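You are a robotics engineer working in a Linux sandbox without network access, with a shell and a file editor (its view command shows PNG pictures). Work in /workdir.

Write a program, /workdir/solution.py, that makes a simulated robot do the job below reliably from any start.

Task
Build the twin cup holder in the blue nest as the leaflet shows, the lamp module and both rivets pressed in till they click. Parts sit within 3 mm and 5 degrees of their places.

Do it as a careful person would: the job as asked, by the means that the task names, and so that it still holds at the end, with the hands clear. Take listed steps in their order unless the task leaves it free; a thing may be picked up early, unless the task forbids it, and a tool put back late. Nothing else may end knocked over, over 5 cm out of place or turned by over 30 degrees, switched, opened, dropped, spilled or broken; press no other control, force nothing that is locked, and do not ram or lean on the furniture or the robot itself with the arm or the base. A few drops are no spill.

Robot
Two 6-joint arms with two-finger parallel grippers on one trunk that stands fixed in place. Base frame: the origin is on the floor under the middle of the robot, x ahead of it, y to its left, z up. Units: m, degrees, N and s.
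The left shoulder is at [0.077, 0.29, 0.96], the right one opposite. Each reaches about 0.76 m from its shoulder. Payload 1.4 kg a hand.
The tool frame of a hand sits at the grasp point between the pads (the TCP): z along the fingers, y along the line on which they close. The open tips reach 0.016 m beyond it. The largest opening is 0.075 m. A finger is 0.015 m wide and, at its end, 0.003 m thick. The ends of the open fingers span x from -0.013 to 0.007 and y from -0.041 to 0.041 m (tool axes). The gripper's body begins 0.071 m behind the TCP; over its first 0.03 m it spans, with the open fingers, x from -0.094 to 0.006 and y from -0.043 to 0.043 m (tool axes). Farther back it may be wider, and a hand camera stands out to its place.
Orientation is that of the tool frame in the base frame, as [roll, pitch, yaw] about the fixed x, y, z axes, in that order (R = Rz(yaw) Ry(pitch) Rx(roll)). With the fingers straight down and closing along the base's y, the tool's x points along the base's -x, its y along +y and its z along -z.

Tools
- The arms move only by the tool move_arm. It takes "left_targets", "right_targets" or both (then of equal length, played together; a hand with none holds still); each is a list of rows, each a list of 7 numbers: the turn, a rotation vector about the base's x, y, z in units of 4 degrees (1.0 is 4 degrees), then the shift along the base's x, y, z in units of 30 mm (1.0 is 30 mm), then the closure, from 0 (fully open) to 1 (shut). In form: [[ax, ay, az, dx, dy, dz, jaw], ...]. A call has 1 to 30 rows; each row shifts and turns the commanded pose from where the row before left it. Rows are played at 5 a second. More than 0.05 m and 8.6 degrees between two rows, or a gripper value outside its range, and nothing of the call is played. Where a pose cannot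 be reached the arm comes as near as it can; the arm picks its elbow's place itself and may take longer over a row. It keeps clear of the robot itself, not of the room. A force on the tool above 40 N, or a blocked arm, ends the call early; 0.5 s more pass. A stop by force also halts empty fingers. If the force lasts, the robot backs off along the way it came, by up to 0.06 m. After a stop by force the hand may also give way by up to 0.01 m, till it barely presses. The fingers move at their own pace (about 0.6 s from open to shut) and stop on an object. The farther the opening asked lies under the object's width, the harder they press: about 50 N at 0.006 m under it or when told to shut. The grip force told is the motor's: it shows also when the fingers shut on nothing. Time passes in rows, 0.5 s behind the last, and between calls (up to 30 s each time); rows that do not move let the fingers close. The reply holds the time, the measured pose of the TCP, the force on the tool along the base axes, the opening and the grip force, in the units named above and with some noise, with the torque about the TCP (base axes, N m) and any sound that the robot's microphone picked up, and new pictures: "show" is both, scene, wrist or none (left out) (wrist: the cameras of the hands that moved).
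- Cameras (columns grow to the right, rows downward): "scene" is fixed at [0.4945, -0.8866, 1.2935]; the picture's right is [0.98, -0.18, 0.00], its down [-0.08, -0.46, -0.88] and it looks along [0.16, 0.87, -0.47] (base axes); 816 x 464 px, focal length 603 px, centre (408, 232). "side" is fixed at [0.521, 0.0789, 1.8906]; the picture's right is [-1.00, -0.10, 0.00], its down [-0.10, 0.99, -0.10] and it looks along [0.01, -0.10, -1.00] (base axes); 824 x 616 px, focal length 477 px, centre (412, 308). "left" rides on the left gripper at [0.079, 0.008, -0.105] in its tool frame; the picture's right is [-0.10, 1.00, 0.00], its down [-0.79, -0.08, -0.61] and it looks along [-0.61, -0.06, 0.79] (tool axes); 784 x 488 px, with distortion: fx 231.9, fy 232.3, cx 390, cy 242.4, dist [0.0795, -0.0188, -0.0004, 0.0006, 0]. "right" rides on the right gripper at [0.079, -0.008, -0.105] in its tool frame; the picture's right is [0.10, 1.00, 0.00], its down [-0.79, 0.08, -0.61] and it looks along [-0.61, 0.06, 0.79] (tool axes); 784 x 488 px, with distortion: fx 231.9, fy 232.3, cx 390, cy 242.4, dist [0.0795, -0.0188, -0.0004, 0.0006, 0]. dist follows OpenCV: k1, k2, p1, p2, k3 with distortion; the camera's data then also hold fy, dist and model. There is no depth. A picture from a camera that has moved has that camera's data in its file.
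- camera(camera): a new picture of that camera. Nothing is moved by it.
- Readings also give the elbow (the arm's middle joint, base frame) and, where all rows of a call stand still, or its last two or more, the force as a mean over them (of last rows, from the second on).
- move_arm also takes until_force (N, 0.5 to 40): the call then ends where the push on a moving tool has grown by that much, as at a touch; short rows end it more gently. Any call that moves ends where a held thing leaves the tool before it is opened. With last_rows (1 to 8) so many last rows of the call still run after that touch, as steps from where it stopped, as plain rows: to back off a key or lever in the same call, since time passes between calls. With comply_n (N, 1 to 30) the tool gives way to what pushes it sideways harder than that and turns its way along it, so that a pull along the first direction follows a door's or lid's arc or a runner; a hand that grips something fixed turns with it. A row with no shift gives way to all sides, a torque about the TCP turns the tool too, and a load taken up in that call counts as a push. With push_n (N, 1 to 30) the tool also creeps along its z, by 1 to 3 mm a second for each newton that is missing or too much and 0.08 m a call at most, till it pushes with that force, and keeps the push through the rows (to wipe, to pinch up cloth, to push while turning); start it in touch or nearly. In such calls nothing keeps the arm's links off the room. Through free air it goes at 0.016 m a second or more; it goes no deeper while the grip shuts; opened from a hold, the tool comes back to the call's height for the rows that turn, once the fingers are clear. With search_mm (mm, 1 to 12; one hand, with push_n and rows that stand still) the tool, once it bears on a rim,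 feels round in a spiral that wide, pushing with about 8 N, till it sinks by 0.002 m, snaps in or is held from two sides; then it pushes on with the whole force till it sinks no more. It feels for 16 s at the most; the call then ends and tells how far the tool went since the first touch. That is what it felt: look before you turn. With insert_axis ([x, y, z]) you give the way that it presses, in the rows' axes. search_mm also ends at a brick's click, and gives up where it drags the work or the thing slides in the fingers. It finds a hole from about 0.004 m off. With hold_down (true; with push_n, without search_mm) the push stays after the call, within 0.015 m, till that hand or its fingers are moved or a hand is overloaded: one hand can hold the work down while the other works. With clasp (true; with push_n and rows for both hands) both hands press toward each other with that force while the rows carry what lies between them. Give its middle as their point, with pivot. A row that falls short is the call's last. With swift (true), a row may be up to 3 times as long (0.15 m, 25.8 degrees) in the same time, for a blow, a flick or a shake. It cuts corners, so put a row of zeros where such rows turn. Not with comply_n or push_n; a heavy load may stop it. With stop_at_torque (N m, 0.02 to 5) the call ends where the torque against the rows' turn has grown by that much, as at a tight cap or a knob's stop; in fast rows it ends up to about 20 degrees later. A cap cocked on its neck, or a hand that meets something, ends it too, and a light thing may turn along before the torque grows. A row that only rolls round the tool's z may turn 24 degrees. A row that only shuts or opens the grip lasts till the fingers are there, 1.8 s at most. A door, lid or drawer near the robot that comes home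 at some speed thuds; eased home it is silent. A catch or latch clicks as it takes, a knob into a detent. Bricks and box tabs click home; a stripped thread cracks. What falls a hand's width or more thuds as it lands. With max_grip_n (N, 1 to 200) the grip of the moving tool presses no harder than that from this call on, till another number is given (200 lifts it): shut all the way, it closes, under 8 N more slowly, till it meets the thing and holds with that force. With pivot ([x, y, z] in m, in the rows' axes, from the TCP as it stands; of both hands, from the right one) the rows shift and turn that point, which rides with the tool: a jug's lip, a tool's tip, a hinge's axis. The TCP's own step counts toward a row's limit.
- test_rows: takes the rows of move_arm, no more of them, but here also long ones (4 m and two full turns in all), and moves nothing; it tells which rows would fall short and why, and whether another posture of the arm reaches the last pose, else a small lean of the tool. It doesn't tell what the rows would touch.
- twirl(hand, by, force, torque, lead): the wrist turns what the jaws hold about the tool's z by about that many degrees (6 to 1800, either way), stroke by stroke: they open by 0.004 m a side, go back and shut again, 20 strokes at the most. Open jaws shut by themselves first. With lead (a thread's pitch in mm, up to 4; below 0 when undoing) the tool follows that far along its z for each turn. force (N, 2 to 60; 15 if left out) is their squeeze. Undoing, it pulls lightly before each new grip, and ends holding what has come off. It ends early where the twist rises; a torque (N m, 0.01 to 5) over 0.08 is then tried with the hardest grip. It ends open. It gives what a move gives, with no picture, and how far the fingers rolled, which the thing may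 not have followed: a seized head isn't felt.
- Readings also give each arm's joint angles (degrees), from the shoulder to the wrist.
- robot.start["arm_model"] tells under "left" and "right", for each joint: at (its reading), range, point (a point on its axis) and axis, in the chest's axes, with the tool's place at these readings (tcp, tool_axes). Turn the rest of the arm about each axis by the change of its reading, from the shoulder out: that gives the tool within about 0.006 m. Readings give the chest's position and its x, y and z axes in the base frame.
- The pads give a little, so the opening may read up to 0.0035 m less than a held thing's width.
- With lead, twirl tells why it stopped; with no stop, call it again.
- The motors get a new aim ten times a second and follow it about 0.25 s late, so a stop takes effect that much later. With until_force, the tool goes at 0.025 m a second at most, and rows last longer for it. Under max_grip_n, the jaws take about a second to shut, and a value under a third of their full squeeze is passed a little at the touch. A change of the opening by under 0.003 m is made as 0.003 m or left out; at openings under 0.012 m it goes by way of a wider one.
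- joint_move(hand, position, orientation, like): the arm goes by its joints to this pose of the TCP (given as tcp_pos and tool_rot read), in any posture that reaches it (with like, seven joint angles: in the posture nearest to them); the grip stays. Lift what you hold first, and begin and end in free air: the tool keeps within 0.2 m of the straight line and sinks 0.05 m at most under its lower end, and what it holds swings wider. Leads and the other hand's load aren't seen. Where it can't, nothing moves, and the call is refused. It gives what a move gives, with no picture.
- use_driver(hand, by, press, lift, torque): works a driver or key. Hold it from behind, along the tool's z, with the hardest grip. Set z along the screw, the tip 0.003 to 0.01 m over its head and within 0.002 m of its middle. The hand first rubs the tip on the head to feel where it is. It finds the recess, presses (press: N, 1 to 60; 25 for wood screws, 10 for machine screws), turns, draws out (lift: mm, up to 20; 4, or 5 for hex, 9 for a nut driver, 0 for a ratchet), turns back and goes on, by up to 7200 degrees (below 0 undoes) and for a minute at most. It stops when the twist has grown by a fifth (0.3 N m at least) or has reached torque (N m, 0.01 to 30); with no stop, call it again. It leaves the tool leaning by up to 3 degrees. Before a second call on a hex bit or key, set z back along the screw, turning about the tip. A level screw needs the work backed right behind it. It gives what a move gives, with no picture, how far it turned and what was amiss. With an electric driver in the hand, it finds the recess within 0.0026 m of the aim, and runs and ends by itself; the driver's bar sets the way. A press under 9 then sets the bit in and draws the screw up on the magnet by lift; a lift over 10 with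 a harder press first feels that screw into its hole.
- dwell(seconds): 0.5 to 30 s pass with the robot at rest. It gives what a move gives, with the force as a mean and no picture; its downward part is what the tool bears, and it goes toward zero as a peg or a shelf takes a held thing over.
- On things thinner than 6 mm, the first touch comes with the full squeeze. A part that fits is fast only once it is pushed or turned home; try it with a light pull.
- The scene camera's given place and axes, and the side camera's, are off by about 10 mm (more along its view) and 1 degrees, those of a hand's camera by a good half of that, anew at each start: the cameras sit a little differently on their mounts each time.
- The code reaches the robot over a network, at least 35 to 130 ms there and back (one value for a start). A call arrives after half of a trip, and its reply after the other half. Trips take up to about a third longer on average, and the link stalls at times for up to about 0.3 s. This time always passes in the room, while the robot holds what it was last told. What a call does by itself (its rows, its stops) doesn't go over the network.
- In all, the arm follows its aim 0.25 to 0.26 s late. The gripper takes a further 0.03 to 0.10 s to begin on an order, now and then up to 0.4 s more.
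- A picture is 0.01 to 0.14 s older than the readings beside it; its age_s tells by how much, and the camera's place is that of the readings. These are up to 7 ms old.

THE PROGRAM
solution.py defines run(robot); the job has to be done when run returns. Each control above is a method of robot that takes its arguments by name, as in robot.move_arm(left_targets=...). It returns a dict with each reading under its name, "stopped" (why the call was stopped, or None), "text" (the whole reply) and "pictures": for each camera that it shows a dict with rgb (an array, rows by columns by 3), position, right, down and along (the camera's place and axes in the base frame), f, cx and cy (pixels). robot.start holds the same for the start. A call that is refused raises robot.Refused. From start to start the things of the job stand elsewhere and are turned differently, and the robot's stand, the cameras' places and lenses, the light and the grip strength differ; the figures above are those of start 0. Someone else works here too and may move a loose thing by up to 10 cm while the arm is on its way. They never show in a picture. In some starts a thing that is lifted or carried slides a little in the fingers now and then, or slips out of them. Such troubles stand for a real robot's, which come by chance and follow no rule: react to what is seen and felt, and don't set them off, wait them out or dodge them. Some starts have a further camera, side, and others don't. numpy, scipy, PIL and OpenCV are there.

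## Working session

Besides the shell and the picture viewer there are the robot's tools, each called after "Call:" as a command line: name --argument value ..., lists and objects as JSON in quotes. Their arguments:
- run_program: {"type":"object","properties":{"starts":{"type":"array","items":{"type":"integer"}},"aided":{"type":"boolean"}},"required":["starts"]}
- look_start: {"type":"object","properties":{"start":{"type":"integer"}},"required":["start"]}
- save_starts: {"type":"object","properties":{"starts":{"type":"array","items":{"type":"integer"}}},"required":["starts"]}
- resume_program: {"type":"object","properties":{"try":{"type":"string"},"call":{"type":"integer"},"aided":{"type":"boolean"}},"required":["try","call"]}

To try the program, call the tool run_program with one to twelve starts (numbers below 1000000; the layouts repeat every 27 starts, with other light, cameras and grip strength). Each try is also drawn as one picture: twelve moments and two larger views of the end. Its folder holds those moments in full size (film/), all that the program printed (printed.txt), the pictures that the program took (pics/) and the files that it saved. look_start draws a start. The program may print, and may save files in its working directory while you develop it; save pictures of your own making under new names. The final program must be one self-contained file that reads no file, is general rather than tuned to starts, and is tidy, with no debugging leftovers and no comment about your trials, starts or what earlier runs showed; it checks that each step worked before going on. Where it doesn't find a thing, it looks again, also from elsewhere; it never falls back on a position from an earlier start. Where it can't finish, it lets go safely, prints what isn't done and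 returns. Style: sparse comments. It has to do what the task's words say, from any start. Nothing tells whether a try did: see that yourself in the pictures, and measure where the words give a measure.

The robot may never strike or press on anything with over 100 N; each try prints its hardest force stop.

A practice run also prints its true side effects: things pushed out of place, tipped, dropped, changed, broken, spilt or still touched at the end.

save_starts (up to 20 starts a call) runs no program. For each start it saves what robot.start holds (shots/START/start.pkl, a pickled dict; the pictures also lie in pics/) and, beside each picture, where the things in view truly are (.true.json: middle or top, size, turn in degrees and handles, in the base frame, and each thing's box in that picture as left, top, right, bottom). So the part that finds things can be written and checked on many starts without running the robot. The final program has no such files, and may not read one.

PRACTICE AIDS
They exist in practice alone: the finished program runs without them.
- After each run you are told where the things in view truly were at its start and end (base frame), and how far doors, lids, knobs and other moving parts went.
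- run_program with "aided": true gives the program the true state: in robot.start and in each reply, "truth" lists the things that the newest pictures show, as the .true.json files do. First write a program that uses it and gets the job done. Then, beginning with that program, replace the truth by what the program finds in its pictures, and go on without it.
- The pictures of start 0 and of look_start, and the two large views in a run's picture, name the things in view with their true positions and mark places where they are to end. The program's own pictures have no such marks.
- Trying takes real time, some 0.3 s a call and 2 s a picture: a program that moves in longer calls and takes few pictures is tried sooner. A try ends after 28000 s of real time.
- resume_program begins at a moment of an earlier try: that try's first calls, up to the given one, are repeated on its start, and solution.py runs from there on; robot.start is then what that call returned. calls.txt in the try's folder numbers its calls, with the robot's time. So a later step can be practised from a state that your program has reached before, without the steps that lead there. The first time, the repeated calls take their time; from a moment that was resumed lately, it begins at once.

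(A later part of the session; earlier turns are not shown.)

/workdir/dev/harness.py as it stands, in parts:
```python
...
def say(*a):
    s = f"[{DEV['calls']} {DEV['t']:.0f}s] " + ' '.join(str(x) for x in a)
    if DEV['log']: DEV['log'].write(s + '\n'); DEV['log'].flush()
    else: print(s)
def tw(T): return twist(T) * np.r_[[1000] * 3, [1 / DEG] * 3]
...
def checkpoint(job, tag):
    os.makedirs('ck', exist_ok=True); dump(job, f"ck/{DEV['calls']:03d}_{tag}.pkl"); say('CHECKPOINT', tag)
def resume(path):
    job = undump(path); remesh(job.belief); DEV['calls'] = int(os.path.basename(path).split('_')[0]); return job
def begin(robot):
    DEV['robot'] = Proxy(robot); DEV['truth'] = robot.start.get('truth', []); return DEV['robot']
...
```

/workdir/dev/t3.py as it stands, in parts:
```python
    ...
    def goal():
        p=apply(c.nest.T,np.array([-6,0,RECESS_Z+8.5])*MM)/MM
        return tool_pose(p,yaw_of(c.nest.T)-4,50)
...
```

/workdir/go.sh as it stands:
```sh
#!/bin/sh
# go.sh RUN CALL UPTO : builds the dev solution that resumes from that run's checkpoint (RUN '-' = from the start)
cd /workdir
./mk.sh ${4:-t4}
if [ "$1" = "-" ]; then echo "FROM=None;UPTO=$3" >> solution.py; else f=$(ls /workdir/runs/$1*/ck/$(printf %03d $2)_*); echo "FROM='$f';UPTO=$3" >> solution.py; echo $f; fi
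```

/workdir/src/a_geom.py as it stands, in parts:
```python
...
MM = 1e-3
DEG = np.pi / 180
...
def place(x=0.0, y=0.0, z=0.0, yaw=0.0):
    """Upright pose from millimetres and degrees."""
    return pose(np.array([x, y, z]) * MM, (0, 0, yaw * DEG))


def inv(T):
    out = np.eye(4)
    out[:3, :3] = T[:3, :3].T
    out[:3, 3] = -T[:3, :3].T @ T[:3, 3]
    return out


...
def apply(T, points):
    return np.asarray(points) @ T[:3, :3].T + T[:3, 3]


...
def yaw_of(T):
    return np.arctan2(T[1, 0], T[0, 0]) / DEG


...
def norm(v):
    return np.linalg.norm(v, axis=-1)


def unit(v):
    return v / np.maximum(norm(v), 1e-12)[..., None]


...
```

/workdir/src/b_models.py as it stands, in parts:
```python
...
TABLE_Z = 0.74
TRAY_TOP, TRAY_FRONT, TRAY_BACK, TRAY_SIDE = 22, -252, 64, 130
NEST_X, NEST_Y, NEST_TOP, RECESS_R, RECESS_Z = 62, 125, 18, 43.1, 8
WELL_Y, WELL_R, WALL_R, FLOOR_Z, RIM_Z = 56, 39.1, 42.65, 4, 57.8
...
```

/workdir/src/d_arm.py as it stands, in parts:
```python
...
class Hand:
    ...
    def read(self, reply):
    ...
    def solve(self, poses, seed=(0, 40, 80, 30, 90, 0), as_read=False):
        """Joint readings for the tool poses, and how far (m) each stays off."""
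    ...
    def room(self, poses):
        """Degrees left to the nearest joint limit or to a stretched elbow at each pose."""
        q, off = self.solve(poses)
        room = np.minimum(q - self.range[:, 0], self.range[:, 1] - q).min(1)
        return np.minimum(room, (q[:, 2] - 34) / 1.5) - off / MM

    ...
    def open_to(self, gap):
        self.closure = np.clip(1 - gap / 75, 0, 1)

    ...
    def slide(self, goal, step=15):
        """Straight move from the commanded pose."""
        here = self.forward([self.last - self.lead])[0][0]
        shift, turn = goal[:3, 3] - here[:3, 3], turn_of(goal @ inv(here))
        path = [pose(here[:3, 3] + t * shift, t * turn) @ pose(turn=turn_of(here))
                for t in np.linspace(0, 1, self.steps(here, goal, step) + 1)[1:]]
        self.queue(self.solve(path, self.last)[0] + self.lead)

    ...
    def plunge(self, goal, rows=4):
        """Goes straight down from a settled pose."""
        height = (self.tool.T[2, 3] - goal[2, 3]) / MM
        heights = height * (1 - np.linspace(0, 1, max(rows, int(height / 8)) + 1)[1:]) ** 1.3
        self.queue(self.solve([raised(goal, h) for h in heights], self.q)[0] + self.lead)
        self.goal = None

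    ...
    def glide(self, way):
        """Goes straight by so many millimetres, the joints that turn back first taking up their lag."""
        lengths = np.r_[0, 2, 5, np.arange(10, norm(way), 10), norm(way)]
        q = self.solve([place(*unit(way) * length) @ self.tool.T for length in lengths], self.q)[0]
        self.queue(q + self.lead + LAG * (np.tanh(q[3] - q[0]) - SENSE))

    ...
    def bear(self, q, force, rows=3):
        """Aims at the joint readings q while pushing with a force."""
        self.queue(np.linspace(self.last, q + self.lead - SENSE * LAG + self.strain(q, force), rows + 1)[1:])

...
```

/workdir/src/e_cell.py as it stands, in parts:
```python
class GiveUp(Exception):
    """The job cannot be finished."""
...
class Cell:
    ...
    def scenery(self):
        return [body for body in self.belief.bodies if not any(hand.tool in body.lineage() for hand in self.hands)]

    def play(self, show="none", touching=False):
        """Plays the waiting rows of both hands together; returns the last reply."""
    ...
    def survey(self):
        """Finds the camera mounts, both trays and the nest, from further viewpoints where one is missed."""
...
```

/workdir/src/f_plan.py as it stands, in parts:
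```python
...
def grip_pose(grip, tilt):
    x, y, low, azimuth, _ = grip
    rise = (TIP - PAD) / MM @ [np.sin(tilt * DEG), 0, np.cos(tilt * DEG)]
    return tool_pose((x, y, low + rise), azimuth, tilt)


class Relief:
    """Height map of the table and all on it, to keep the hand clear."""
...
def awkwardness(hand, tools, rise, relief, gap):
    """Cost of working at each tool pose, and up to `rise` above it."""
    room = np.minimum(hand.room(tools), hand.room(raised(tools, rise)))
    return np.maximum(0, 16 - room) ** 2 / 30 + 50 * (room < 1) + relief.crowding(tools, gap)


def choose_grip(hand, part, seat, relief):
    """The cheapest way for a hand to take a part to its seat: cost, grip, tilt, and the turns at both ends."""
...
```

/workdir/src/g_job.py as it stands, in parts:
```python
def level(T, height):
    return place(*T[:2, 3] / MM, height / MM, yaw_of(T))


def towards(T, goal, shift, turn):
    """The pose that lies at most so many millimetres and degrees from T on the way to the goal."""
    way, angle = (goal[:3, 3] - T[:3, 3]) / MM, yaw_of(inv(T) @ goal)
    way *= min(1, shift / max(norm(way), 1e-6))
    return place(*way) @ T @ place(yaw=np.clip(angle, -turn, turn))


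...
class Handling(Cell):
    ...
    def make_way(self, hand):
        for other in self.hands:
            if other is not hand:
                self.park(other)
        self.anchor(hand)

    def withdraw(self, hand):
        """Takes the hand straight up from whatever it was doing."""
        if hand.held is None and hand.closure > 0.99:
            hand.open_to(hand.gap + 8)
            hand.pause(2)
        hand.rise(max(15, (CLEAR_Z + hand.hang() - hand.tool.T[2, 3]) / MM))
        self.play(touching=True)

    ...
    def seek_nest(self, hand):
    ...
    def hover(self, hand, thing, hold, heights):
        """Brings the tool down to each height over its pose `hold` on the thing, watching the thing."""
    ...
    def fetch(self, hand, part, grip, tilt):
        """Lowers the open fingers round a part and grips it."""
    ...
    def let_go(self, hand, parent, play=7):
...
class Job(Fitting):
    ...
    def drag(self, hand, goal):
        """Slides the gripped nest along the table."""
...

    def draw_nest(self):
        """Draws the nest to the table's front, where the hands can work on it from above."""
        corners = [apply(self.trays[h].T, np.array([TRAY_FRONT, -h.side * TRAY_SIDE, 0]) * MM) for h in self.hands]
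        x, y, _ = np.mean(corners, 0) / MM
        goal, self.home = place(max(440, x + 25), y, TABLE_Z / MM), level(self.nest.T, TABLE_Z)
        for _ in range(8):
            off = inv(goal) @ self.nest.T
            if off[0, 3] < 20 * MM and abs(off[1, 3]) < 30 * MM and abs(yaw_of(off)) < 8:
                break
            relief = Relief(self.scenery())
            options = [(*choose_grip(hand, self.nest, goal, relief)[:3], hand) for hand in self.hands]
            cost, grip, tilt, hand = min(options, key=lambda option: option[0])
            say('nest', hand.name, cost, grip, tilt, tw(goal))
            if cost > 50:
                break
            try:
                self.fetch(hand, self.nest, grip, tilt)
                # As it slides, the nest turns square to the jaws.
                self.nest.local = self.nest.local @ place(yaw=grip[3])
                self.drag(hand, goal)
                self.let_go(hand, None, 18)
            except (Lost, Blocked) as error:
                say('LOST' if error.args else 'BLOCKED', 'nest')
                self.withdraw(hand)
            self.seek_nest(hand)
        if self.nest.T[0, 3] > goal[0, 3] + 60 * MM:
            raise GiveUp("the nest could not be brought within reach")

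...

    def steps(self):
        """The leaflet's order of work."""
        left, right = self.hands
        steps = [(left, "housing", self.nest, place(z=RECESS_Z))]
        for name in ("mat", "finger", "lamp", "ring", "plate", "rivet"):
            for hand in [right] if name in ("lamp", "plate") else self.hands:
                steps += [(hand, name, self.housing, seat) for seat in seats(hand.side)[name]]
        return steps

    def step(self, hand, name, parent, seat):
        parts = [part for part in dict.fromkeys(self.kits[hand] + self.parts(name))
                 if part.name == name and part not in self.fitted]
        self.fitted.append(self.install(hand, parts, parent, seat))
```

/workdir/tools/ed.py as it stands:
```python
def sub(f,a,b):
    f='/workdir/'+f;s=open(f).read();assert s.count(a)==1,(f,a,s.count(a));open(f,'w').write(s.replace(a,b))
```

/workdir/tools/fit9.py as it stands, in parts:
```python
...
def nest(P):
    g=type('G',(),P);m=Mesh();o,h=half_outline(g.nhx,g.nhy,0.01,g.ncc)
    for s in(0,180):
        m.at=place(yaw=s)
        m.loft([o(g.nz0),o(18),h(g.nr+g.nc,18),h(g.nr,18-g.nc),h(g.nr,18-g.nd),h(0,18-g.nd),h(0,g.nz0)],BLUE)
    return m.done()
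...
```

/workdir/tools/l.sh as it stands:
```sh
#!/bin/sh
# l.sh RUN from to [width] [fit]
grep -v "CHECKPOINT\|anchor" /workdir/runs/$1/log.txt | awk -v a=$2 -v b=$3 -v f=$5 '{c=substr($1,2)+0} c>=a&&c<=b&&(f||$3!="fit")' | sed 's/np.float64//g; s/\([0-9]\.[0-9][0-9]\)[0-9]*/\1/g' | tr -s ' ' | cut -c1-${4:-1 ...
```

Call:
run_program --starts '[7,23]' --aided true

```text
start 7: the program crashed; ended at 28 s after 14 calls; force stops 1, the hardest at 40 N; side effects: none; picture: runs/025_start7/film.png
truly, at the start (base frame, m): assembly nest middle [0.666, -0.004, 0.749], turned -85.0 degrees; holder housing middle [0.678, 0.294, 0.798], turned -92.0 degrees; trim plate middle [0.676, -0.323, 0.773], turned -96.0 degrees; well mat middle [0.547, 0.385, 0.774], turned -92.0 degrees; light ring middle [0.543, 0.274, 0.773], turned -92.0 degrees; centring finger middle [0.455, 0.392, 0.774], turned -92.0 degrees; centring finger middle [0.453, 0.337, 0.774], turned -92.0 degrees; centring finger middle [0.451, 0.282, 0.774], turned -92.0 degrees; well mat middle [0.551, -0.223, 0.774], turned -96.0 degrees; light ring middle [0.54, -0.334, 0.773], turned -96.0 degrees; centring finger middle [0.46, -0.211, 0.774], turned -96.0 degrees; centring finger middle [0.454, -0.266, 0.774], turned -96.0 degrees; centring finger middle [0.449, -0.321, 0.774], turned -96.0 degrees; push rivet middle [0.54, 0.188, 0.758], turned -92.0 degrees; push rivet middle [0.532, -0.419, 0.758], turned -96.0 degrees; lamp module middle [0.449, -0.386, 0.761], turned -96.0 degrees
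truly, at the end (base frame, m): assembly nest middle [0.666, -0.004, 0.749], turned -85.0 degrees; holder housing middle [0.678, 0.294, 0.798], turned -92.0 degrees; trim plate middle [0.676, -0.323, 0.773], turned -96.0 degrees; well mat middle [0.547, 0.385, 0.774], turned -92.0 degrees; light ring middle [0.543, 0.274, 0.773], turned -92.0 degrees; centring finger middle [0.455, 0.392, 0.774], turned -92.0 degrees; centring finger middle [0.453, 0.337, 0.774], turned -92.0 degrees; centring finger middle [0.451, 0.282, 0.774], turned -92.0 degrees; well mat middle [0.551, -0.223, 0.774], turned -96.0 degrees; light ring middle [0.54, -0.334, 0.773], turned -96.0 degrees; centring finger middle [0.46, -0.211, 0.774], turned -96.0 degrees; centring finger middle [0.454, -0.266, 0.774], turned -96.0 degrees; centring finger middle [0.449, -0.321, 0.774], turned -96.0 degrees; push rivet middle [0.54, 0.188, 0.758], turned -92.0 degrees; push rivet middle [0.532, -0.419, 0.758], turned -96.0 degrees; lamp module middle [0.449, -0.386, 0.761], turned -96.0 degrees
Traceback (most recent call last):
  File "solution.py", line 1656, in run
    hand.bear(hand.solve([place(-8*k)@start],hand.q)[0][0],F,3);c.picture(hand)
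                                                                ~~~~~~~~~^^^^^^
  File "solution.py", line 914, in picture
    reply = self.play("wrist")
  File "solution.py", line 889, in play
    raise Blocked()
<run_path>.Blocked

start 23: the program crashed; ended at 28 s after 15 calls; force stops 0; side effects: none; picture: runs/025_start23/film.png
truly, at the start (base frame, m): assembly nest middle [0.655, 0.082, 0.749], turned -91.0 degrees; holder housing middle [0.678, 0.388, 0.798], turned -88.0 degrees; trim plate middle [0.685, -0.201, 0.773], turned -88.0 degrees; well mat middle [0.541, 0.47, 0.774], turned -88.0 degrees; light ring middle [0.545, 0.359, 0.773], turned -88.0 degrees; centring finger middle [0.449, 0.47, 0.774], turned -88.0 degrees; centring finger middle [0.451, 0.415, 0.774], turned -88.0 degrees; centring finger middle [0.453, 0.36, 0.774], turned -88.0 degrees; well mat middle [0.548, -0.119, 0.774], turned -88.0 degrees; light ring middle [0.552, -0.23, 0.773], turned -88.0 degrees; centring finger middle [0.455, -0.119, 0.774], turned -88.0 degrees; centring finger middle [0.457, -0.174, 0.774], turned -88.0 degrees; centring finger middle [0.459, -0.229, 0.774], turned -88.0 degrees; push rivet middle [0.549, 0.273, 0.758], turned -88.0 degrees; push rivet middle [0.555, -0.316, 0.758], turned -88.0 degrees; lamp module middle [0.468, -0.294, 0.761], turned -88.0 degrees
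truly, at the end (base frame, m): assembly nest middle [0.655, 0.082, 0.749], turned -91.0 degrees; holder housing middle [0.678, 0.388, 0.798], turned -88.0 degrees; trim plate middle [0.685, -0.201, 0.773], turned -88.0 degrees; well mat middle [0.541, 0.47, 0.774], turned -88.0 degrees; light ring middle [0.545, 0.359, 0.773], turned -88.0 degrees; centring finger middle [0.449, 0.47, 0.774], turned -88.0 degrees; centring finger middle [0.451, 0.415, 0.774], turned -88.0 degrees; centring finger middle [0.453, 0.36, 0.774], turned -88.0 degrees; well mat middle [0.548, -0.119, 0.774], turned -88.0 degrees; light ring middle [0.552, -0.23, 0.773], turned -88.0 degrees; centring finger middle [0.455, -0.119, 0.774], turned -88.0 degrees; centring finger middle [0.457, -0.174, 0.774], turned -88.0 degrees; centring finger middle [0.459, -0.229, 0.774], turned -88.0 degrees; push rivet middle [0.549, 0.273, 0.758], turned -88.0 degrees; push rivet middle [0.555, -0.316, 0.758], turned -88.0 degrees; lamp module middle [0.468, -0.294, 0.761], turned -88.0 degrees
Traceback (most recent call last):
  File "solution.py", line 1656, in run
    hand.bear(hand.solve([place(-8*k)@start],hand.q)[0][0],F,3);c.picture(hand)
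                                                                ~~~~~~~~~^^^^^^
  File "solution.py", line 914, in picture
    reply = self.play("wrist")
  File "solution.py", line 889, in play
    raise Blocked()
<run_path>.Blocked
```

```bash
cd /workdir && for s in 7 23; do tools/l.sh 025_start$s 8 20 260; done
```

```text
[9 19s] fetch miss 32.53 [ 0.3 0.79 0.37 -0.67 0.56 0.51]
[10 23s] fetch miss 0.96 [ 0.27 0.85 0.43 -0.76 0.54 0.53]
[12 26s] NOTE down [-2.59 -0.82 -1.16 -0.08 0.27 -0.3 ] [-2.6 1.7 8. ]
[13 27s] NOTE pull 1 [-2.4 0. -8. ] [-8.28 -1.21 -3.33] [ 3.7 -1.4 8.1] [([0.66, -0.00, 0.74], 5.0, 0)]
[14 28s] STOPPED stopped in row 3 (left hand): the force on the tool passed its limit at 40 N (the readings are from after the stop); the commanded pose is now the measured one
[14 28s] TEXT ['stopped in row 3 (left hand): the force on the tool passed its limit at 40 N (the readings are from after the stop); the commanded pose is now the measured one']
[9 17s] fetch miss 36.81 [ 0.32 0.68 0.6 -0.77 0.72 0.6 ]
[10 21s] fetch miss 1.77 [ 0.25 0.72 0.48 -0.8 0.68 0.55]
[12 24s] NOTE down [-2.89 -0.79 -0.43 -0.08 0.38 -0.02] [2.1 0. 6.5]
[13 25s] NOTE pull 1 [-2.4 0. -8. ] [-9.55 0.74 -2.59] [ 4.3 -0.3 7.7] [([0.65, 0.08, 0.74], -1.0, 0)]
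[14 26s] NOTE pull 2 [-4.8 0. -8. ] [-35.34 3.97 -19.91] [2.7 0. 9.1] [([0.65, 0.08, 0.74], -1.0, 0)]
[15 28s] STOPPED stopped in row 3 (left hand): the arm was blocked (hand on something outside); the commanded pose is now the measured one
[15 28s] TEXT ['stopped in row 3 (left hand): the arm was blocked (hand on something outside); the commanded pose is now the measured one']
```

```bash
cd /workdir && python3 - <<'E'
exec(open('/workdir/tools/ed.py').read())
s=open('src/g_job.py').read()
a=s.index('    def draw_nest(self):');b=s.index('    def steps(self):')
s=s[:a]+'''    def haul(self, hand, hold, goal, push, lifts):
        """Moves the nest with fingertips that only bear on it, adjusting the push along and up as it goes."""
        start, aim, lift = self.nest.T, 0, np.clip(0, *lifts)
        way, turn = (goal - start)[:3, 3] / MM, abs(yaw_of(inv(start) @ goal))
        for _ in range(30):
            target = towards(start, goal, aim, turn * aim / norm(way)) @ hold
            hand.bear(hand.solve([target], hand.q)[0][0], push * unit(way) + [0, 0, lift], 4)
            stopped = self.play(touching=True)["stopped"]
            short = (target - hand.tool.T)[:3, 3] / MM
            done = min(aim, norm(way)) - short @ unit(way)
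            self.nest.local = towards(start, goal, max(done, 0), turn * max(done, 0) / norm(way))
            say('haul', done, push, lift, short, hand.force)
            if stopped or done > norm(way) - 8 or short[2] < -6 or push == 14 and short @ unit(way) > 12:
                return
            push, lift = np.clip(push + 0.12 * short @ unit(way), 2, 14), np.clip(lift + 0.3 * short[2], *lifts)
            aim = done + 15

    def hook_nest(self):
        """Pulls a nest that stands too far to be gripped nearer, by the rim of a recess."""
        relief, options, tilts = Relief(self.scenery()), [], np.arange(43, 55.1, 1.5)
        for hand in self.hands:
            for side in (1, -1):
                recess = self.nest.T @ place(y=side * WELL_Y)
                x, y, _ = (inv(recess) @ hand.links[0])[:3, 3]
                near = place(y=side * WELL_Y, yaw=np.arctan2(-y, -x) / DEG)
                holds = [near @ grip_pose((15 - RECESS_R, 0, RECESS_Z + 1.5, 0, 0), tilt) for tilt in tilts]
                costs = awkwardness(hand, self.nest.T @ holds, 40, relief, 0) + side * yaw_of(self.nest.T) / 10
                options.append((costs.min(), holds[costs.argmin()], hand))
        cost, hold, hand = min(options, key=lambda option: option[0])
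        say('NOTE hook', hand.name, [o[0] for o in options], tw(hold))
        if cost > 75:
            raise GiveUp("the nest stands out of reach")
        try:
            self.make_way(hand)
            hand.open_to(0)
            self.hover(hand, self.nest, hold, (40, 13))
            hand.plunge(self.nest.T @ hold)
            self.play(touching=True)
            self.haul(hand, hold, place(-65) @ self.nest.T, 4, (-12, -9))
            hand.bear(hand.q, np.zeros(3))
            self.play(touching=True)
        except (Lost, Blocked):
            say('LOST hook')
        self.withdraw(hand)
        self.seek_nest(hand)

    def draw_nest(self):
        """Draws the nest to the table's front, where the hands can work on it from above."""
        corners = [apply(self.trays[h].T, np.array([TRAY_FRONT, -h.side * TRAY_SIDE, 0]) * MM) for h in self.hands]
        x, y, _ = np.mean(corners, 0) / MM
        goal, self.home = place(max(440, x + 25), y, TABLE_Z / MM), level(self.nest.T, TABLE_Z)
        for _ in range(10):
            off = inv(goal) @ self.nest.T
            if off[0, 3] < 20 * MM and abs(off[1, 3]) < 30 * MM and abs(yaw_of(off)) < 8:
                break
            relief = Relief(self.scenery())
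            options = [(*choose_grip(hand, self.nest, goal, relief)[:3], hand) for hand in self.hands]
            cost, grip, tilt, hand = min(options, key=lambda option: option[0])
            say('nest', hand.name, cost, grip, tilt, tw(goal))
            if cost > 50 and off[0, 3] < 60 * MM:
                break
            if cost > 50:
                self.hook_nest()
                continue
            try:
                self.fetch(hand, self.nest, grip, tilt)
                # As it slides, the nest turns square to the jaws.
                self.nest.local = self.nest.local @ place(yaw=grip[3])
                self.drag(hand, goal)
                self.let_go(hand, None, 18)
            except (Lost, Blocked) as error:
                say('LOST' if error.args else 'BLOCKED', 'nest')
                self.withdraw(hand)
            self.seek_nest(hand)
        if self.nest.T[0, 3] > goal[0, 3] + 60 * MM:
            raise GiveUp("the nest could not be brought within reach")

    def return_nest(self):
        """Pushes the nest back to where it stood, with the open fingertips on its front face."""
        hold = grip_pose((-NEST_X - 7, 0, 5, 0, 0), 50)
        for _ in range(6):
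            if self.home is None or (self.home - self.nest.T)[0, 3] < 25 * MM:
                break
            hand = max(self.hands, key=lambda hand: hand.room([self.nest.T @ hold, self.home @ hold]).min())
            try:
                self.make_way(hand)
                hand.open_to(75)
                self.hover(hand, self.nest, place(-15) @ hold, (115, 50, 8))
                hand.plunge(self.nest.T @ place(-15) @ hold)
                self.play(touching=True)
                say('down', tw(inv(self.nest.T) @ hand.tool.T @ inv(hold)))
                hand.glide((self.nest.T @ place(3) @ hold - hand.tool.T)[:3, 3] / MM)
                self.play(touching=True)
                say('contact', tw(inv(self.nest.T) @ hand.tool.T @ inv(hold)), hand.force)
                self.haul(hand, hold, self.home, 6, (-4, 6))
                hand.bear(hand.solve([self.nest.T @ place(-25, 0, 8) @ hold], hand.q)[0][0], np.zeros(3), 4)
                hand.slide(self.nest.T @ place(-45, 0, 100) @ hold)
                self.play(touching=True)
            except (Lost, Blocked) as error:
                say('LOST' if error.args else 'BLOCKED', 'nest')
                self.withdraw(hand)
            self.seek_nest(hand)

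'''+s[b:]
open('src/g_job.py','w').write(s)
E
cat > dev/t7.py <<'E'
def run(robot):
    r=begin(robot)
    c=Job(r);c.survey();checkpoint(c,'survey')
    home=level(c.nest.T,TABLE_Z)
    c.hook_nest()
    c.draw_nest();c.home=home
    c.step(*c.steps()[0]);checkpoint(c,'housing')
    c.return_nest()
E
python3 - <<'E'
exec(open('/workdir/tools/b2.py').read())
c=resume(glob.glob('/workdir/runs/024_start24/ck/013_*')[0])
class X(Exception):pass
def mw(h): raise X
c.make_way=mw
for T in (c.nest.T,place(745,0,740),place(760,0,740,15),place(760,80,740,-15),place(766,0,740)):
    c.nest.local=T
    try: c.hook_nest()
    except (X,GiveUp) as e: print(repr(e))
T=grip_pose((0,0,0,0,0),50);print(apply(T,np.array([[6.4,0,16],[-4.6,0,16]])*MM)/MM)
E
./go.sh - 0 16 t7
```

```text
[13 0s] NOTE hook left [np.float64(0.12118448015119054), np.float64(4.040211860835548), np.float64(5997.91941035077), np.float64(59.08060604027908)] [-36.66  53.22  24.39  -4.85 127.93   2.37]
X()
[13 0s] NOTE hook left [np.float64(7.716947146299632), np.float64(1387.758663384754), np.float64(328.3043519464926), np.float64(60.4524073554361)] [-34.8   68.4   24.16  21.6  125.02 -10.89]
X()
[13 0s] NOTE hook left [np.float64(9.832895935603627), np.float64(4515.1375655711245), np.float64(573.9407734470827), np.float64(197.70697775646312)] [-30.36  77.05  24.16  38.11 121.86 -19.21]
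X()
[13 0s] NOTE hook left [np.float64(57.106914410287374), np.float64(71.12834731314831), np.float64(13225.785413394155), np.float64(223.05665200172916)] [-37.09  54.75  23.92  -2.1  124.99   1.09]
X()
[13 0s] NOTE hook left [np.float64(139.9079914305816), np.float64(689.458719513514), np.float64(2657.7982270373714), np.float64(191.9034511384197)] [-34.75  68.01  24.39  21.26 126.58 -10.37]
GiveUp('the nest stands out of reach')
[[-0.28  0.    0.  ]
 [ 6.79  0.    8.43]]
```

Call:
run_program --starts '[7,16,23,24]' --aided true

```text
start 7: the program ran to its end; ended at 155 s after 74 calls; force stops 0; side effects: none; picture: runs/026_start7/film.png
truly, at the start (base frame, m): assembly nest middle [0.666, -0.004, 0.749], turned -85.0 degrees; holder housing middle [0.678, 0.294, 0.798], turned -92.0 degrees; trim plate middle [0.676, -0.323, 0.773], turned -96.0 degrees; well mat middle [0.547, 0.385, 0.774], turned -92.0 degrees; light ring middle [0.543, 0.274, 0.773], turned -92.0 degrees; centring finger middle [0.455, 0.392, 0.774], turned -92.0 degrees; centring finger middle [0.453, 0.337, 0.774], turned -92.0 degrees; centring finger middle [0.451, 0.282, 0.774], turned -92.0 degrees; well mat middle [0.551, -0.223, 0.774], turned -96.0 degrees; light ring middle [0.54, -0.334, 0.773], turned -96.0 degrees; centring finger middle [0.46, -0.211, 0.774], turned -96.0 degrees; centring finger middle [0.454, -0.266, 0.774], turned -96.0 degrees; centring finger middle [0.449, -0.321, 0.774], turned -96.0 degrees; push rivet middle [0.54, 0.188, 0.758], turned -92.0 degrees; push rivet middle [0.532, -0.419, 0.758], turned -96.0 degrees; lamp module middle [0.449, -0.386, 0.761], turned -96.0 degrees
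truly, at the end (base frame, m): assembly nest middle [0.663, 0.006, 0.749], turned -86.0 degrees; holder housing middle [0.662, 0.006, 0.784], turned -86.0 degrees; trim plate middle [0.676, -0.323, 0.773], turned -96.0 degrees; well mat middle [0.547, 0.385, 0.774], turned -92.0 degrees; light ring middle [0.543, 0.274, 0.773], turned -92.0 degrees; centring finger middle [0.455, 0.392, 0.774], turned -92.0 degrees; centring finger middle [0.453, 0.337, 0.774], turned -92.0 degrees; centring finger middle [0.451, 0.282, 0.774], turned -92.0 degrees; well mat middle [0.551, -0.223, 0.774], turned -96.0 degrees; light ring middle [0.54, -0.334, 0.773], turned -96.0 degrees; centring finger middle [0.46, -0.211, 0.774], turned -96.0 degrees; centring finger middle [0.454, -0.266, 0.774], turned -96.0 degrees; centring finger middle [0.449, -0.321, 0.774], turned -96.0 degrees; push rivet middle [0.54, 0.188, 0.758], turned -92.0 degrees; push rivet middle [0.532, -0.419, 0.758], turned -96.0 degrees; lamp module middle [0.449, -0.386, 0.761], turned -96.0 degrees

start 16: the program ran to its end; ended at 200 s after 93 calls; force stops 0; side effects: none; picture: runs/026_start16/film.png
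truly, at the start (base frame, m): assembly nest middle [0.647, -0.014, 0.749], turned -82.0 degrees; holder housing middle [0.675, 0.269, 0.798], turned -94.0 degrees; trim plate middle [0.707, -0.298, 0.773], turned -91.0 degrees; well mat middle [0.548, 0.365, 0.774], turned -94.0 degrees; light ring middle [0.54, 0.254, 0.773], turned -94.0 degrees; centring finger middle [0.456, 0.374, 0.774], turned -94.0 degrees; centring finger middle [0.452, 0.319, 0.774], turned -94.0 degrees; centring finger middle [0.448, 0.264, 0.774], turned -94.0 degrees; well mat middle [0.574, -0.208, 0.774], turned -91.0 degrees; light ring middle [0.572, -0.319, 0.773], turned -91.0 degrees; centring finger middle [0.482, -0.203, 0.774], turned -91.0 degrees; centring finger middle [0.481, -0.258, 0.774], turned -91.0 degrees; centring finger middle [0.48, -0.313, 0.774], turned -91.0 degrees; push rivet middle [0.534, 0.168, 0.758], turned -94.0 degrees; push rivet middle [0.571, -0.405, 0.758], turned -91.0 degrees; lamp module middle [0.485, -0.379, 0.761], turned -91.0 degrees
truly, at the end (base frame, m): assembly nest middle [0.644, 0.003, 0.749], turned -85.0 degrees; holder housing middle [0.643, 0.003, 0.784], turned -85.0 degrees; trim plate middle [0.707, -0.298, 0.773], turned -91.0 degrees; well mat middle [0.548, 0.365, 0.774], turned -94.0 degrees; light ring middle [0.54, 0.254, 0.773], turned -94.0 degrees; centring finger middle [0.456, 0.374, 0.774], turned -94.0 degrees; centring finger middle [0.452, 0.319, 0.774], turned -94.0 degrees; centring finger middle [0.448, 0.264, 0.774], turned -94.0 degrees; well mat middle [0.574, -0.208, 0.774], turned -91.0 degrees; light ring middle [0.572, -0.319, 0.773], turned -91.0 degrees; centring finger middle [0.482,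 -0.203, 0.774], turned -91.0 degrees; centring finger middle [0.481, -0.258, 0.774], turned -91.0 degrees; centring finger middle [0.48, -0.313, 0.774], turned -91.0 degrees; push rivet middle [0.534, 0.168, 0.758], turned -94.0 degrees; push rivet middle [0.571, -0.405, 0.758], turned -91.0 degrees; lamp module middle [0.485, -0.379, 0.761], turned -91.0 degrees

start 23: the program ran to its end; ended at 149 s after 75 calls; force stops 0; side effects: none; picture: runs/026_start23/film.png
truly, at the start (base frame, m): assembly nest middle [0.655, 0.082, 0.749], turned -91.0 degrees; holder housing middle [0.678, 0.388, 0.798], turned -88.0 degrees; trim plate middle [0.685, -0.201, 0.773], turned -88.0 degrees; well mat middle [0.541, 0.47, 0.774], turned -88.0 degrees; light ring middle [0.545, 0.359, 0.773], turned -88.0 degrees; centring finger middle [0.449, 0.47, 0.774], turned -88.0 degrees; centring finger middle [0.451, 0.415, 0.774], turned -88.0 degrees; centring finger middle [0.453, 0.36, 0.774], turned -88.0 degrees; well mat middle [0.548, -0.119, 0.774], turned -88.0 degrees; light ring middle [0.552, -0.23, 0.773], turned -88.0 degrees; centring finger middle [0.455, -0.119, 0.774], turned -88.0 degrees; centring finger middle [0.457, -0.174, 0.774], turned -88.0 degrees; centring finger middle [0.459, -0.229, 0.774], turned -88.0 degrees; push rivet middle [0.549, 0.273, 0.758], turned -88.0 degrees; push rivet middle [0.555, -0.316, 0.758], turned -88.0 degrees; lamp module middle [0.468, -0.294, 0.761], turned -88.0 degrees
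truly, at the end (base frame, m): assembly nest middle [0.64, 0.088, 0.749], turned -90.0 degrees; holder housing middle [0.639, 0.089, 0.784], turned -90.0 degrees; trim plate middle [0.685, -0.201, 0.773], turned -88.0 degrees; well mat middle [0.541, 0.47, 0.774], turned -88.0 degrees; light ring middle [0.545, 0.359, 0.773], turned -88.0 degrees; centring finger middle [0.449, 0.47, 0.774], turned -88.0 degrees; centring finger middle [0.451, 0.415, 0.774], turned -88.0 degrees; centring finger middle [0.453, 0.36, 0.774], turned -88.0 degrees; well mat middle [0.548, -0.119, 0.774], turned -88.0 degrees; light ring middle [0.552, -0.23, 0.773], turned -88.0 degrees; centring finger middle [0.455, -0.119, 0.774], turned -88.0 degrees; centring finger middle [0.457, -0.174, 0.774], turned -88.0 degrees; centring finger middle [0.459, -0.229, 0.774], turned -88.0 degrees; push rivet middle [0.549, 0.273, 0.758], turned -88.0 degrees; push rivet middle [0.555, -0.316, 0.758], turned -88.0 degrees; lamp module middle [0.468, -0.294, 0.761], turned -88.0 degrees

start 24: the program ran to its end; ended at 140 s after 69 calls; force stops 0; side effects: none; picture: runs/026_start24/film.png
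truly, at the start (base frame, m): assembly nest middle [0.644, 0.092, 0.749], turned -93.0 degrees; holder housing middle [0.692, 0.374, 0.798], turned -91.0 degrees; trim plate middle [0.684, -0.211, 0.773], turned -94.0 degrees; well mat middle [0.56, 0.464, 0.774], turned -91.0 degrees; light ring middle [0.558, 0.353, 0.773], turned -91.0 degrees; centring finger middle [0.468, 0.469, 0.774], turned -91.0 degrees; centring finger middle [0.467, 0.414, 0.774], turned -91.0 degrees; centring finger middle [0.465, 0.359, 0.774], turned -91.0 degrees; well mat middle [0.557, -0.114, 0.774], turned -94.0 degrees; light ring middle [0.549, -0.225, 0.773], turned -94.0 degrees; centring finger middle [0.466, -0.104, 0.774], turned -94.0 degrees; centring finger middle [0.461, -0.159, 0.774], turned -94.0 degrees; centring finger middle [0.457, -0.214, 0.774], turned -94.0 degrees; push rivet middle [0.556, 0.267, 0.758], turned -91.0 degrees; push rivet middle [0.542, -0.311, 0.758], turned -94.0 degrees; lamp module middle [0.458, -0.279, 0.761], turned -94.0 degrees
truly, at the end (base frame, m): assembly nest middle [0.646, 0.089, 0.749], turned -94.0 degrees; holder housing middle [0.645, 0.089, 0.784], turned -94.0 degrees; trim plate middle [0.684, -0.211, 0.773], turned -94.0 degrees; well mat middle [0.56, 0.464, 0.774], turned -91.0 degrees; light ring middle [0.558, 0.353, 0.773], turned -91.0 degrees; centring finger middle [0.468, 0.469, 0.774], turned -91.0 degrees; centring finger middle [0.467, 0.414, 0.774], turned -91.0 degrees; centring finger middle [0.465, 0.359, 0.774], turned -91.0 degrees; well mat middle [0.557, -0.114, 0.774], turned -94.0 degrees; light ring middle [0.549, -0.225, 0.773], turned -94.0 degrees; centring finger middle [0.466,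 -0.104, 0.774], turned -94.0 degrees; centring finger middle [0.461, -0.159, 0.774], turned -94.0 degrees; centring finger middle [0.457, -0.214, 0.774], turned -94.0 degrees; push rivet middle [0.556, 0.267, 0.758], turned -91.0 degrees; push rivet middle [0.542, -0.311, 0.758], turned -94.0 degrees; lamp module middle [0.458, -0.279, 0.761], turned -94.0 degrees
```

```bash
cd /workdir && for s in 16 7; do echo == $s; tools/l.sh 026_start$s 5 200 130 | grep  "haul\|nest\|down\|contact\|NOTE\|LOST\|BLOCK" | head -64; done; for s in 23 24; do  tools/l.sh 026_start$s 5 200 130 | grep  "nest at\|down\|contact\|NOTE\|LOST\|BLOCK"; done
```

```text
== 16
[6 10s] NOTE hook right [(0.45), (4.05), (0.45), (-0.45)] [-34.48 -64.85 25.57 -17.2 136.11 6.77]
[12 24s] haul -6.43 4 -9 [-6.44 -1.99 -4.78] [ 0. 0.3 -0.8]
[16 32s] nest at [650.93 -22.21 740. 0. 0. 7.26]
[16 32s] nest right 6.12 (-5, 0, 9, 0, 25.5) 49.0 [460.65 -9.41 740. 0. 0. 0. ]
[32 67s] nest at [457.19 -10.63 740. 0. 0. 0.63]
[39 87s] LOST housing
[42 94s] NOTE seek housing 265.22 0.95 [ 10.94 7.13 -61.37 0.15 -2.14 -1.56] ERR [ 1.8 -1.4 0.1 0. ]
[62 147s] down [-16.5 -1.03 -0.88 -0.11 0.01 -0.09]
[63 149s] contact [-0.51 1.43 -1.69 -0.48 0.39 0.34] [-4.8 -4.1 1.3]
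[64 150s] haul 2.02 6 0 [-1.49 3.68 0.4 ] [-6.2 -0.7 0.4]
[65 152s] haul 10.20 5.75 0.11 [7.84 6.3 1.63] [-10.2 -3. 2.8]
[66 153s] haul 21.10 6.57 0.60 [ 5.26 7.41 -0.25] [-9.2 -0.4 1.5]
[67 154s] haul 32.71 7.06 0.53 [4.66 8.14 0.16] [-10.8 -3.1 1.9]
[68 156s] haul 43.78 7.47 0.58 [5.17 7.94 1. ] [-11.5 -2.4 2.5]
[69 157s] haul 56.67 7.94 0.88 [ 3.45 8.74 -1.66] [-10.4 -3.8 2.3]
[70 158s] haul 69.79 8.19 0.38 [ 3.32 9.32 -0.02] [-12.2 -3.2 1.9]
[71 160s] haul 82.47 8.42 0.37 [3.78 9.57 0.89] [-12. -3.3 1.7]
[72 161s] haul 97.68 8.70 0.64 [ 0.87 7.18 -2.96] [-9.1 -1.3 2.1]
[73 162s] haul 110.97 8.67 -0.24 [ 2.17 2.89 -5.22] [-15. -4.1 3.9]
[74 164s] haul 131.10 8.88 -1.80 [ -4.84 2.32 -13.77] [-14.6 -4.2 5.9]
[77 170s] nest at [578.99 -3.61 740. 0. 0. 2.11]
[82 182s] down [-18.29 -1.71 -4.14 -0.53 0.41 -0.04]
[83 184s] contact [-0.48 -0.59 -2.3 -1.03 0.7 0.05] [-4.5 -1.9 1.8]
[84 185s] haul 4.56 6 0 [-2.27 6.43 1.57] [-4. 3.7 1.5]
[85 186s] haul 18.83 5.45 0.47 [ 5.53 11.37 1.37] [-12.5 -3.8 2.5]
[86 188s] haul 32.04 5.54 0.88 [ 6.86 11.84 0.69] [-12.4 -2.8 2.9]
[87 189s] haul 45.85 5.75 1.08 [ 6.75 13.14 0.3 ] [-11.6 -2.1 3.2]
[88 191s] haul 58.12 5.89 1.18 [ 7.58 11.09 0.57] [-13. -3.1 3.6]
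[89 192s] haul 72.59 6.22 1.35 [ 5.81 12.59 -0.22] [-13.1 -4.4 3. ]
[90 194s] haul 87.54 6.28 1.28 [ 5.52 14.5 0.53] [-11.7 -2.3 5.4]
[93 200s] nest at [642.48 1.72 740. 0. 0. 6.01]
== 7
[6 12s] NOTE hook right [(0.48), (0.79), (0.86), (-0.48)] [-34.27 -66.4 25.4 -19.94 134.29 8.16]
[13 28s] haul -5.62 4 -9 [-5.63 -2.25 -4.92] [ 1.5 0.1 -0.4]
[17 36s] nest at [669.98 6.19 740. 0. 0. 5.5 ]
[17 36s] nest right 8.83 (-5, 0, 9, 6, 25.5) 52.0 [459.89 8.24 740. 0. 0. 0. ]
[32 68s] nest at [466.82 7.62 740. 0. 0. 0.12]
[53 123s] down [-15.84 -0.49 -1.98 0.14 0.29 -0.03]
[54 125s] contact [-1.03 -0.54 -2.15 -0.58 0.59 0.62] [-4.9 -2.9 1.3]
[55 126s] haul 0.78 6 0 [-0.74 1.79 1.06] [-6.5 0.1 1. ]
[56 128s] haul 8.28 5.90 0.31 [7.57 2.77 2.51] [-11.2 -2.5 1.4]
[57 129s] haul 20.76 6.80 1.07 [ 2.57 1.97 -2.56] [-10.3 -3.2 0.6]
[58 130s] haul 30.40 7.10 0.30 [ 5.42 2.76 -0.01] [-10.2 -3.1 1.5]
[59 132s] haul 41.77 7.75 0.29 [ 3.74 4.14 -0.62] [-12. -3.3 2.1]
[60 133s] haul 56.55 8.18 0.11 [ 0.31 3.72 -2.67] [-7.8 2.2 0.3]
[61 134s] haul 67.77 8.21 -0.68 [3.93 5.98 0.69] [-11.7 -3. 0.4]
[62 136s] haul 80.55 8.66 -0.48 [ 2.37 5.96 -0.11] [-10.9 -3.3 2.4]
[63 137s] haul 93.40 8.93 -0.51 [ 2.33 7.24 -0.11] [-12.7 -2.5 1.5]
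[64 139s] haul 105.94 9.19 -0.54 [ 2.62 6.51 -0.2 ] [-13.3 -2.7 2. ]
[65 140s] haul 121.23 9.48 -0.60 [-0.1 7.53 -1.64] [-9.1 -0.8 1.1]
[66 142s] haul 134.61 9.45 -1.09 [1.82 7.95 1.2 ] [-12.8 -4.4 2.3]
[67 143s] haul 149.02 9.64 -0.73 [ 0.76 6.58 -1.27] [-7.4 -0.6 -1.4]
[68 144s] haul 164.53 9.71 -1.11 [-0.3 8.58 -0.37] [-15.5 -5.7 3.7]
[69 146s] haul 177.58 9.65 -1.23 [2.17 9.19 1.07] [-14. -3.2 1.6]
[70 147s] haul 192.67 9.88 -0.91 [ 0.13 9.04 -1.12] [-17.8 -5.9 2.8]
[71 149s] haul 206.67 9.87 -1.24 [-1.42 9.33 0.59] [-14.5 -3. 2.3]
[74 155s] nest at [667.5 15.02 740. 0. 0. 4.99]
[6 10s] NOTE hook left [(0.01), (-0.01), (67.46), (0.83)] [-32.38 -41.19 25.57 29.28 134.4 -11.53]
[17 34s] nest at [655.2 76.54 740. 0. 0. -1.9 ]
[32 64s] nest at [457.8 84.28 740. 0. 0. 0.02]
[55 120s] down [-16.35 1.17 -0.88 0.23 0.27 0.11]
[56 121s] contact [-2.51 1.91 -4.24 0.86 1.13 -0.21] [-4.8 1.7 2.2]
[75 149s] nest at [638.42 84.59 740. 0. 0. -0.39]
[6 10s] NOTE hook left [(-0.41), (0.41), (117.30), (0.83)] [-35.03 62.38 25.57 12.33 136.54 -4.86]
[16 31s] nest at [639.3 96.03 740. 0. 0. -3.31]
[30 60s] nest at [465.95 98.34 740. 0. 0. -0.17]
[50 112s] down [-15.38 -0.03 -0.5 0.1 -0.04 -0.07]
[51 114s] contact [-1.9 1.17 -3.83 0.84 0.54 -0.53] [-9.6 2.7 6.6]
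[69 140s] nest at [640.2 91.89 740. 0. 0. -3.42]
```

```bash
cd /workdir && tools/l.sh 026_start16 6 17 230;  tools/l.sh 026_start23 6 17 230; tools/l.sh 026_start16 33 43 200
```

```text
[6 10s] NOTE hook right [(0.45), (4.05), (0.45), (-0.45)] [-34.48 -64.85 25.57 -17.2 136.11 6.77]
[9 18s] fetch miss 32.07 [ 0.1 1.06 0.21 -0.6 0.22 0.43]
[10 20s] fetch miss 1.04 [ 0.13 1.06 0.27 -0.75 0.37 0.5 ]
[12 24s] STOPPED stopped in row 4 (right hand): the arm was blocked (hand on something outside); the commanded pose is now the measured one
[12 24s] TEXT ['stopped in row 4 (right hand): the arm was blocked (hand on something outside); the commanded pose is now the measured one']
[12 24s] haul -6.43 4 -9 [-6.44 -1.99 -4.78] [ 0. 0.3 -0.8]
[16 32s] nest at [650.93 -22.21 740. 0. 0. 7.26]
[16 32s] nest right 6.12 (-5, 0, 9, 0, 25.5) 49.0 [460.65 -9.41 740. 0. 0. 0. ]
[6 10s] NOTE hook left [(0.01), (-0.01), (67.46), (0.83)] [-32.38 -41.19 25.57 29.28 134.4 -11.53]
[9 17s] fetch miss 30.88 [ 0.2 0.83 0.42 -0.48 0.45 0.49]
[10 20s] fetch miss 2.26 [ 0.16 0.85 0.46 -0.76 0.39 0.45]
[11 22s] fetch miss 1.54 [ 0.17 0.96 0.32 -0.71 0.44 0.52]
[13 26s] STOPPED stopped in row 4 (left hand): the arm was blocked (hand on something outside); the commanded pose is now the measured one
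[13 26s] TEXT ['stopped in row 4 (left hand): the arm was blocked (hand on something outside); the commanded pose is now the measured one']
[13 26s] haul -4.30 4 -9 [-4.3 2.35 -3.92] [ 0. -0.5 -0.6]
[17 34s] nest at [655.2 76.54 740. 0. 0. -1.9 ]
[17 34s] nest left 5.42 (-5, 0, 9, 0, 25.5) 43.0 [455.22 80.79 740. 0. 0. 0. ]
[35 79s] fetch miss 35.56 [ 0.26 0.82 0.53 -0.81 0.6 0.61]
[36 82s] fetch miss 0.39 [ 0.28 0.9 0.38 -0.71 0.63 0.56]
[37 83s] at part [-1.99 -0.06 -0.38 0.05 -0.15 -0.17]
[38 84s] gap 36.8
[39 87s] STOPPED stopped in row 12 (left hand): the held thing left the tool; the commanded pose is now the measured one
[39 87s] TEXT ['stopped in row 12 (left hand): the held thing left the tool; the commanded pose is now the measured one']
[39 87s] LOST housing
[42 94s] NOTE seek housing 265.22 0.95 [ 10.94 7.13 -61.37 0.15 -2.14 -1.56] ERR [ 1.8 -1.4 0.1 0. ]
[42 94s] INSTALL housing left 5.0 (0, 0, 38, 0, 37) 40.0 0.0 0.0
```

```bash
cd /workdir && python3 - <<'E'
exec(open('/workdir/tools/ed.py').read())
sub('src/g_job.py','4, (-12, -9))','3, (-5, -5))')
sub('src/g_job.py','''push + 0.12 * short @ unit(way), 2, 14)''','''push + 0.12 * (short @ unit(way) - 3), 2, 14)''')
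sub('src/g_job.py','''(-NEST_X - 7, 0, 5, 0, 0)''','''(-NEST_X - 7, 0, 5.5, 0, 0)''')
E
cat > dev/t7.py <<'E'
def run(robot):
    r=begin(robot)
    c=Job(r);c.survey();checkpoint(c,'survey')
    c.hook_nest()
E
./go.sh - 0 16 t7
```

```text
(no output)
```

Call:
run_program --starts '[7,23]' --aided true

```text
start 7: the program ran to its end; ended at 36 s after 18 calls; force stops 0; side effects: none; picture: runs/027_start7/film.png
truly, at the start (base frame, m): assembly nest middle [0.666, -0.004, 0.749], turned -85.0 degrees; holder housing middle [0.678, 0.294, 0.798], turned -92.0 degrees; trim plate middle [0.676, -0.323, 0.773], turned -96.0 degrees; well mat middle [0.547, 0.385, 0.774], turned -92.0 degrees; light ring middle [0.543, 0.274, 0.773], turned -92.0 degrees; centring finger middle [0.455, 0.392, 0.774], turned -92.0 degrees; centring finger middle [0.453, 0.337, 0.774], turned -92.0 degrees; centring finger middle [0.451, 0.282, 0.774], turned -92.0 degrees; well mat middle [0.551, -0.223, 0.774], turned -96.0 degrees; light ring middle [0.54, -0.334, 0.773], turned -96.0 degrees; centring finger middle [0.46, -0.211, 0.774], turned -96.0 degrees; centring finger middle [0.454, -0.266, 0.774], turned -96.0 degrees; centring finger middle [0.449, -0.321, 0.774], turned -96.0 degrees; push rivet middle [0.54, 0.188, 0.758], turned -92.0 degrees; push rivet middle [0.532, -0.419, 0.758], turned -96.0 degrees; lamp module middle [0.449, -0.386, 0.761], turned -96.0 degrees
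truly, at the end (base frame, m): assembly nest middle [0.665, -0.004, 0.749], turned -86.0 degrees; holder housing middle [0.678, 0.294, 0.798], turned -92.0 degrees; trim plate middle [0.676, -0.323, 0.773], turned -96.0 degrees; well mat middle [0.547, 0.385, 0.774], turned -92.0 degrees; light ring middle [0.543, 0.274, 0.773], turned -92.0 degrees; centring finger middle [0.455, 0.392, 0.774], turned -92.0 degrees; centring finger middle [0.453, 0.337, 0.774], turned -92.0 degrees; centring finger middle [0.451, 0.282, 0.774], turned -92.0 degrees; well mat middle [0.551, -0.223, 0.774], turned -96.0 degrees; light ring middle [0.54, -0.334, 0.773], turned -96.0 degrees; centring finger middle [0.46, -0.211, 0.774], turned -96.0 degrees; centring finger middle [0.454, -0.266, 0.774], turned -96.0 degrees; centring finger middle [0.449, -0.321, 0.774], turned -96.0 degrees; push rivet middle [0.54, 0.188, 0.758], turned -92.0 degrees; push rivet middle [0.532, -0.419, 0.758], turned -96.0 degrees; lamp module middle [0.449, -0.386, 0.761], turned -96.0 degrees

start 23: the program ran to its end; ended at 38 s after 20 calls; force stops 0; side effects: none; picture: runs/027_start23/film.png
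truly, at the start (base frame, m): assembly nest middle [0.655, 0.082, 0.749], turned -91.0 degrees; holder housing middle [0.678, 0.388, 0.798], turned -88.0 degrees; trim plate middle [0.685, -0.201, 0.773], turned -88.0 degrees; well mat middle [0.541, 0.47, 0.774], turned -88.0 degrees; light ring middle [0.545, 0.359, 0.773], turned -88.0 degrees; centring finger middle [0.449, 0.47, 0.774], turned -88.0 degrees; centring finger middle [0.451, 0.415, 0.774], turned -88.0 degrees; centring finger middle [0.453, 0.36, 0.774], turned -88.0 degrees; well mat middle [0.548, -0.119, 0.774], turned -88.0 degrees; light ring middle [0.552, -0.23, 0.773], turned -88.0 degrees; centring finger middle [0.455, -0.119, 0.774], turned -88.0 degrees; centring finger middle [0.457, -0.174, 0.774], turned -88.0 degrees; centring finger middle [0.459, -0.229, 0.774], turned -88.0 degrees; push rivet middle [0.549, 0.273, 0.758], turned -88.0 degrees; push rivet middle [0.555, -0.316, 0.758], turned -88.0 degrees; lamp module middle [0.468, -0.294, 0.761], turned -88.0 degrees
truly, at the end (base frame, m): assembly nest middle [0.651, 0.082, 0.749], turned -93.0 degrees; holder housing middle [0.678, 0.388, 0.798], turned -88.0 degrees; trim plate middle [0.685, -0.201, 0.773], turned -88.0 degrees; well mat middle [0.541, 0.47, 0.774], turned -88.0 degrees; light ring middle [0.545, 0.359, 0.773], turned -88.0 degrees; centring finger middle [0.449, 0.47, 0.774], turned -88.0 degrees; centring finger middle [0.451, 0.415, 0.774], turned -88.0 degrees; centring finger middle [0.453, 0.36, 0.774], turned -88.0 degrees; well mat middle [0.548, -0.119, 0.774], turned -88.0 degrees; light ring middle [0.552, -0.23, 0.773], turned -88.0 degrees; centring finger middle [0.455, -0.119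, 0.774], turned -88.0 degrees; centring finger middle [0.457, -0.174, 0.774], turned -88.0 degrees; centring finger middle [0.459, -0.229, 0.774], turned -88.0 degrees; push rivet middle [0.549, 0.273, 0.758], turned -88.0 degrees; push rivet middle [0.555, -0.316, 0.758], turned -88.0 degrees; lamp module middle [0.468, -0.294, 0.761], turned -88.0 degrees
```

```bash
cd /workdir && for s in 7 23; do tools/l.sh 027_start$s 6 47 170; done
```

```text
[6 12s] NOTE hook right [(0.46), (0.76), (0.86), (-0.46)] [-34.22 -66.55 25.4 -20.22 134.26 8.27]
[9 19s] fetch miss 28.89 [ 0.18 1.18 -0.13 -0.07 0.33 0.37]
[10 22s] fetch miss 1.38 [ 0.19 1.11 0.06 -0.32 0.43 0.44]
[12 25s] haul 2.69 3 -5 [ 2.69 -1.04 0.75] [6.4 2.7 4.8]
[13 26s] haul 11.08 2.31 -5.0 [-6.61 -0.5 1.6 ] [5.8 0.6 3.6]
[14 28s] STOPPED stopped in row 4 (right hand): the arm was blocked (hand on something outside); the commanded pose is now the measured one
[14 28s] TEXT ['stopped in row 4 (right hand): the arm was blocked (hand on something outside); the commanded pose is now the measured one']
[14 28s] haul 4.91 2.74 -5.0 [-21.17 -1.89 -5.5 ] [ 0.4 0.4 -0.1]
[18 36s] nest at [669.52 6.63 740. 0. 0. 5.11]
[6 10s] NOTE hook left [(0.00), (-0.00), (66.74), (0.75)] [-32.38 -41.21 25.57 29.25 134.4 -11.52]
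[9 18s] fetch miss 31.16 [ 0.24 0.77 0.72 -0.92 0.51 0.46]
[10 21s] fetch miss 1.85 [ 0.18 0.87 0.49 -0.8 0.48 0.41]
[12 24s] haul 4.25 3 -5 [4.25 1.47 1.92] [ 6. -1.5 5.6]
[13 25s] haul 9.25 2.12 -5.0 [-10. 0.74 1.91] [11.8 -3.6 1.8]
[14 26s] haul 11.45 2.96 -5.0 [-12.8 0.7 2.59] [10.3 -2. 2.6]
[15 28s] haul 14.23 4.14 -5.0 [-12.23 0.53 2.08] [ 9.9 -1.2 2. ]
[16 30s] STOPPED stopped in row 4 (left hand): the arm was blocked (hand on something outside); the commanded pose is now the measured one
[16 30s] TEXT ['stopped in row 4 (left hand): the arm was blocked (hand on something outside); the commanded pose is now the measured one']
[16 30s] haul 8.92 5.25 -5.0 [-20.3 1.99 -6.73] [0.8 0.6 0. ]
[20 38s] nest at [650.48 76.76 740. 0. 0. -3.36]
```

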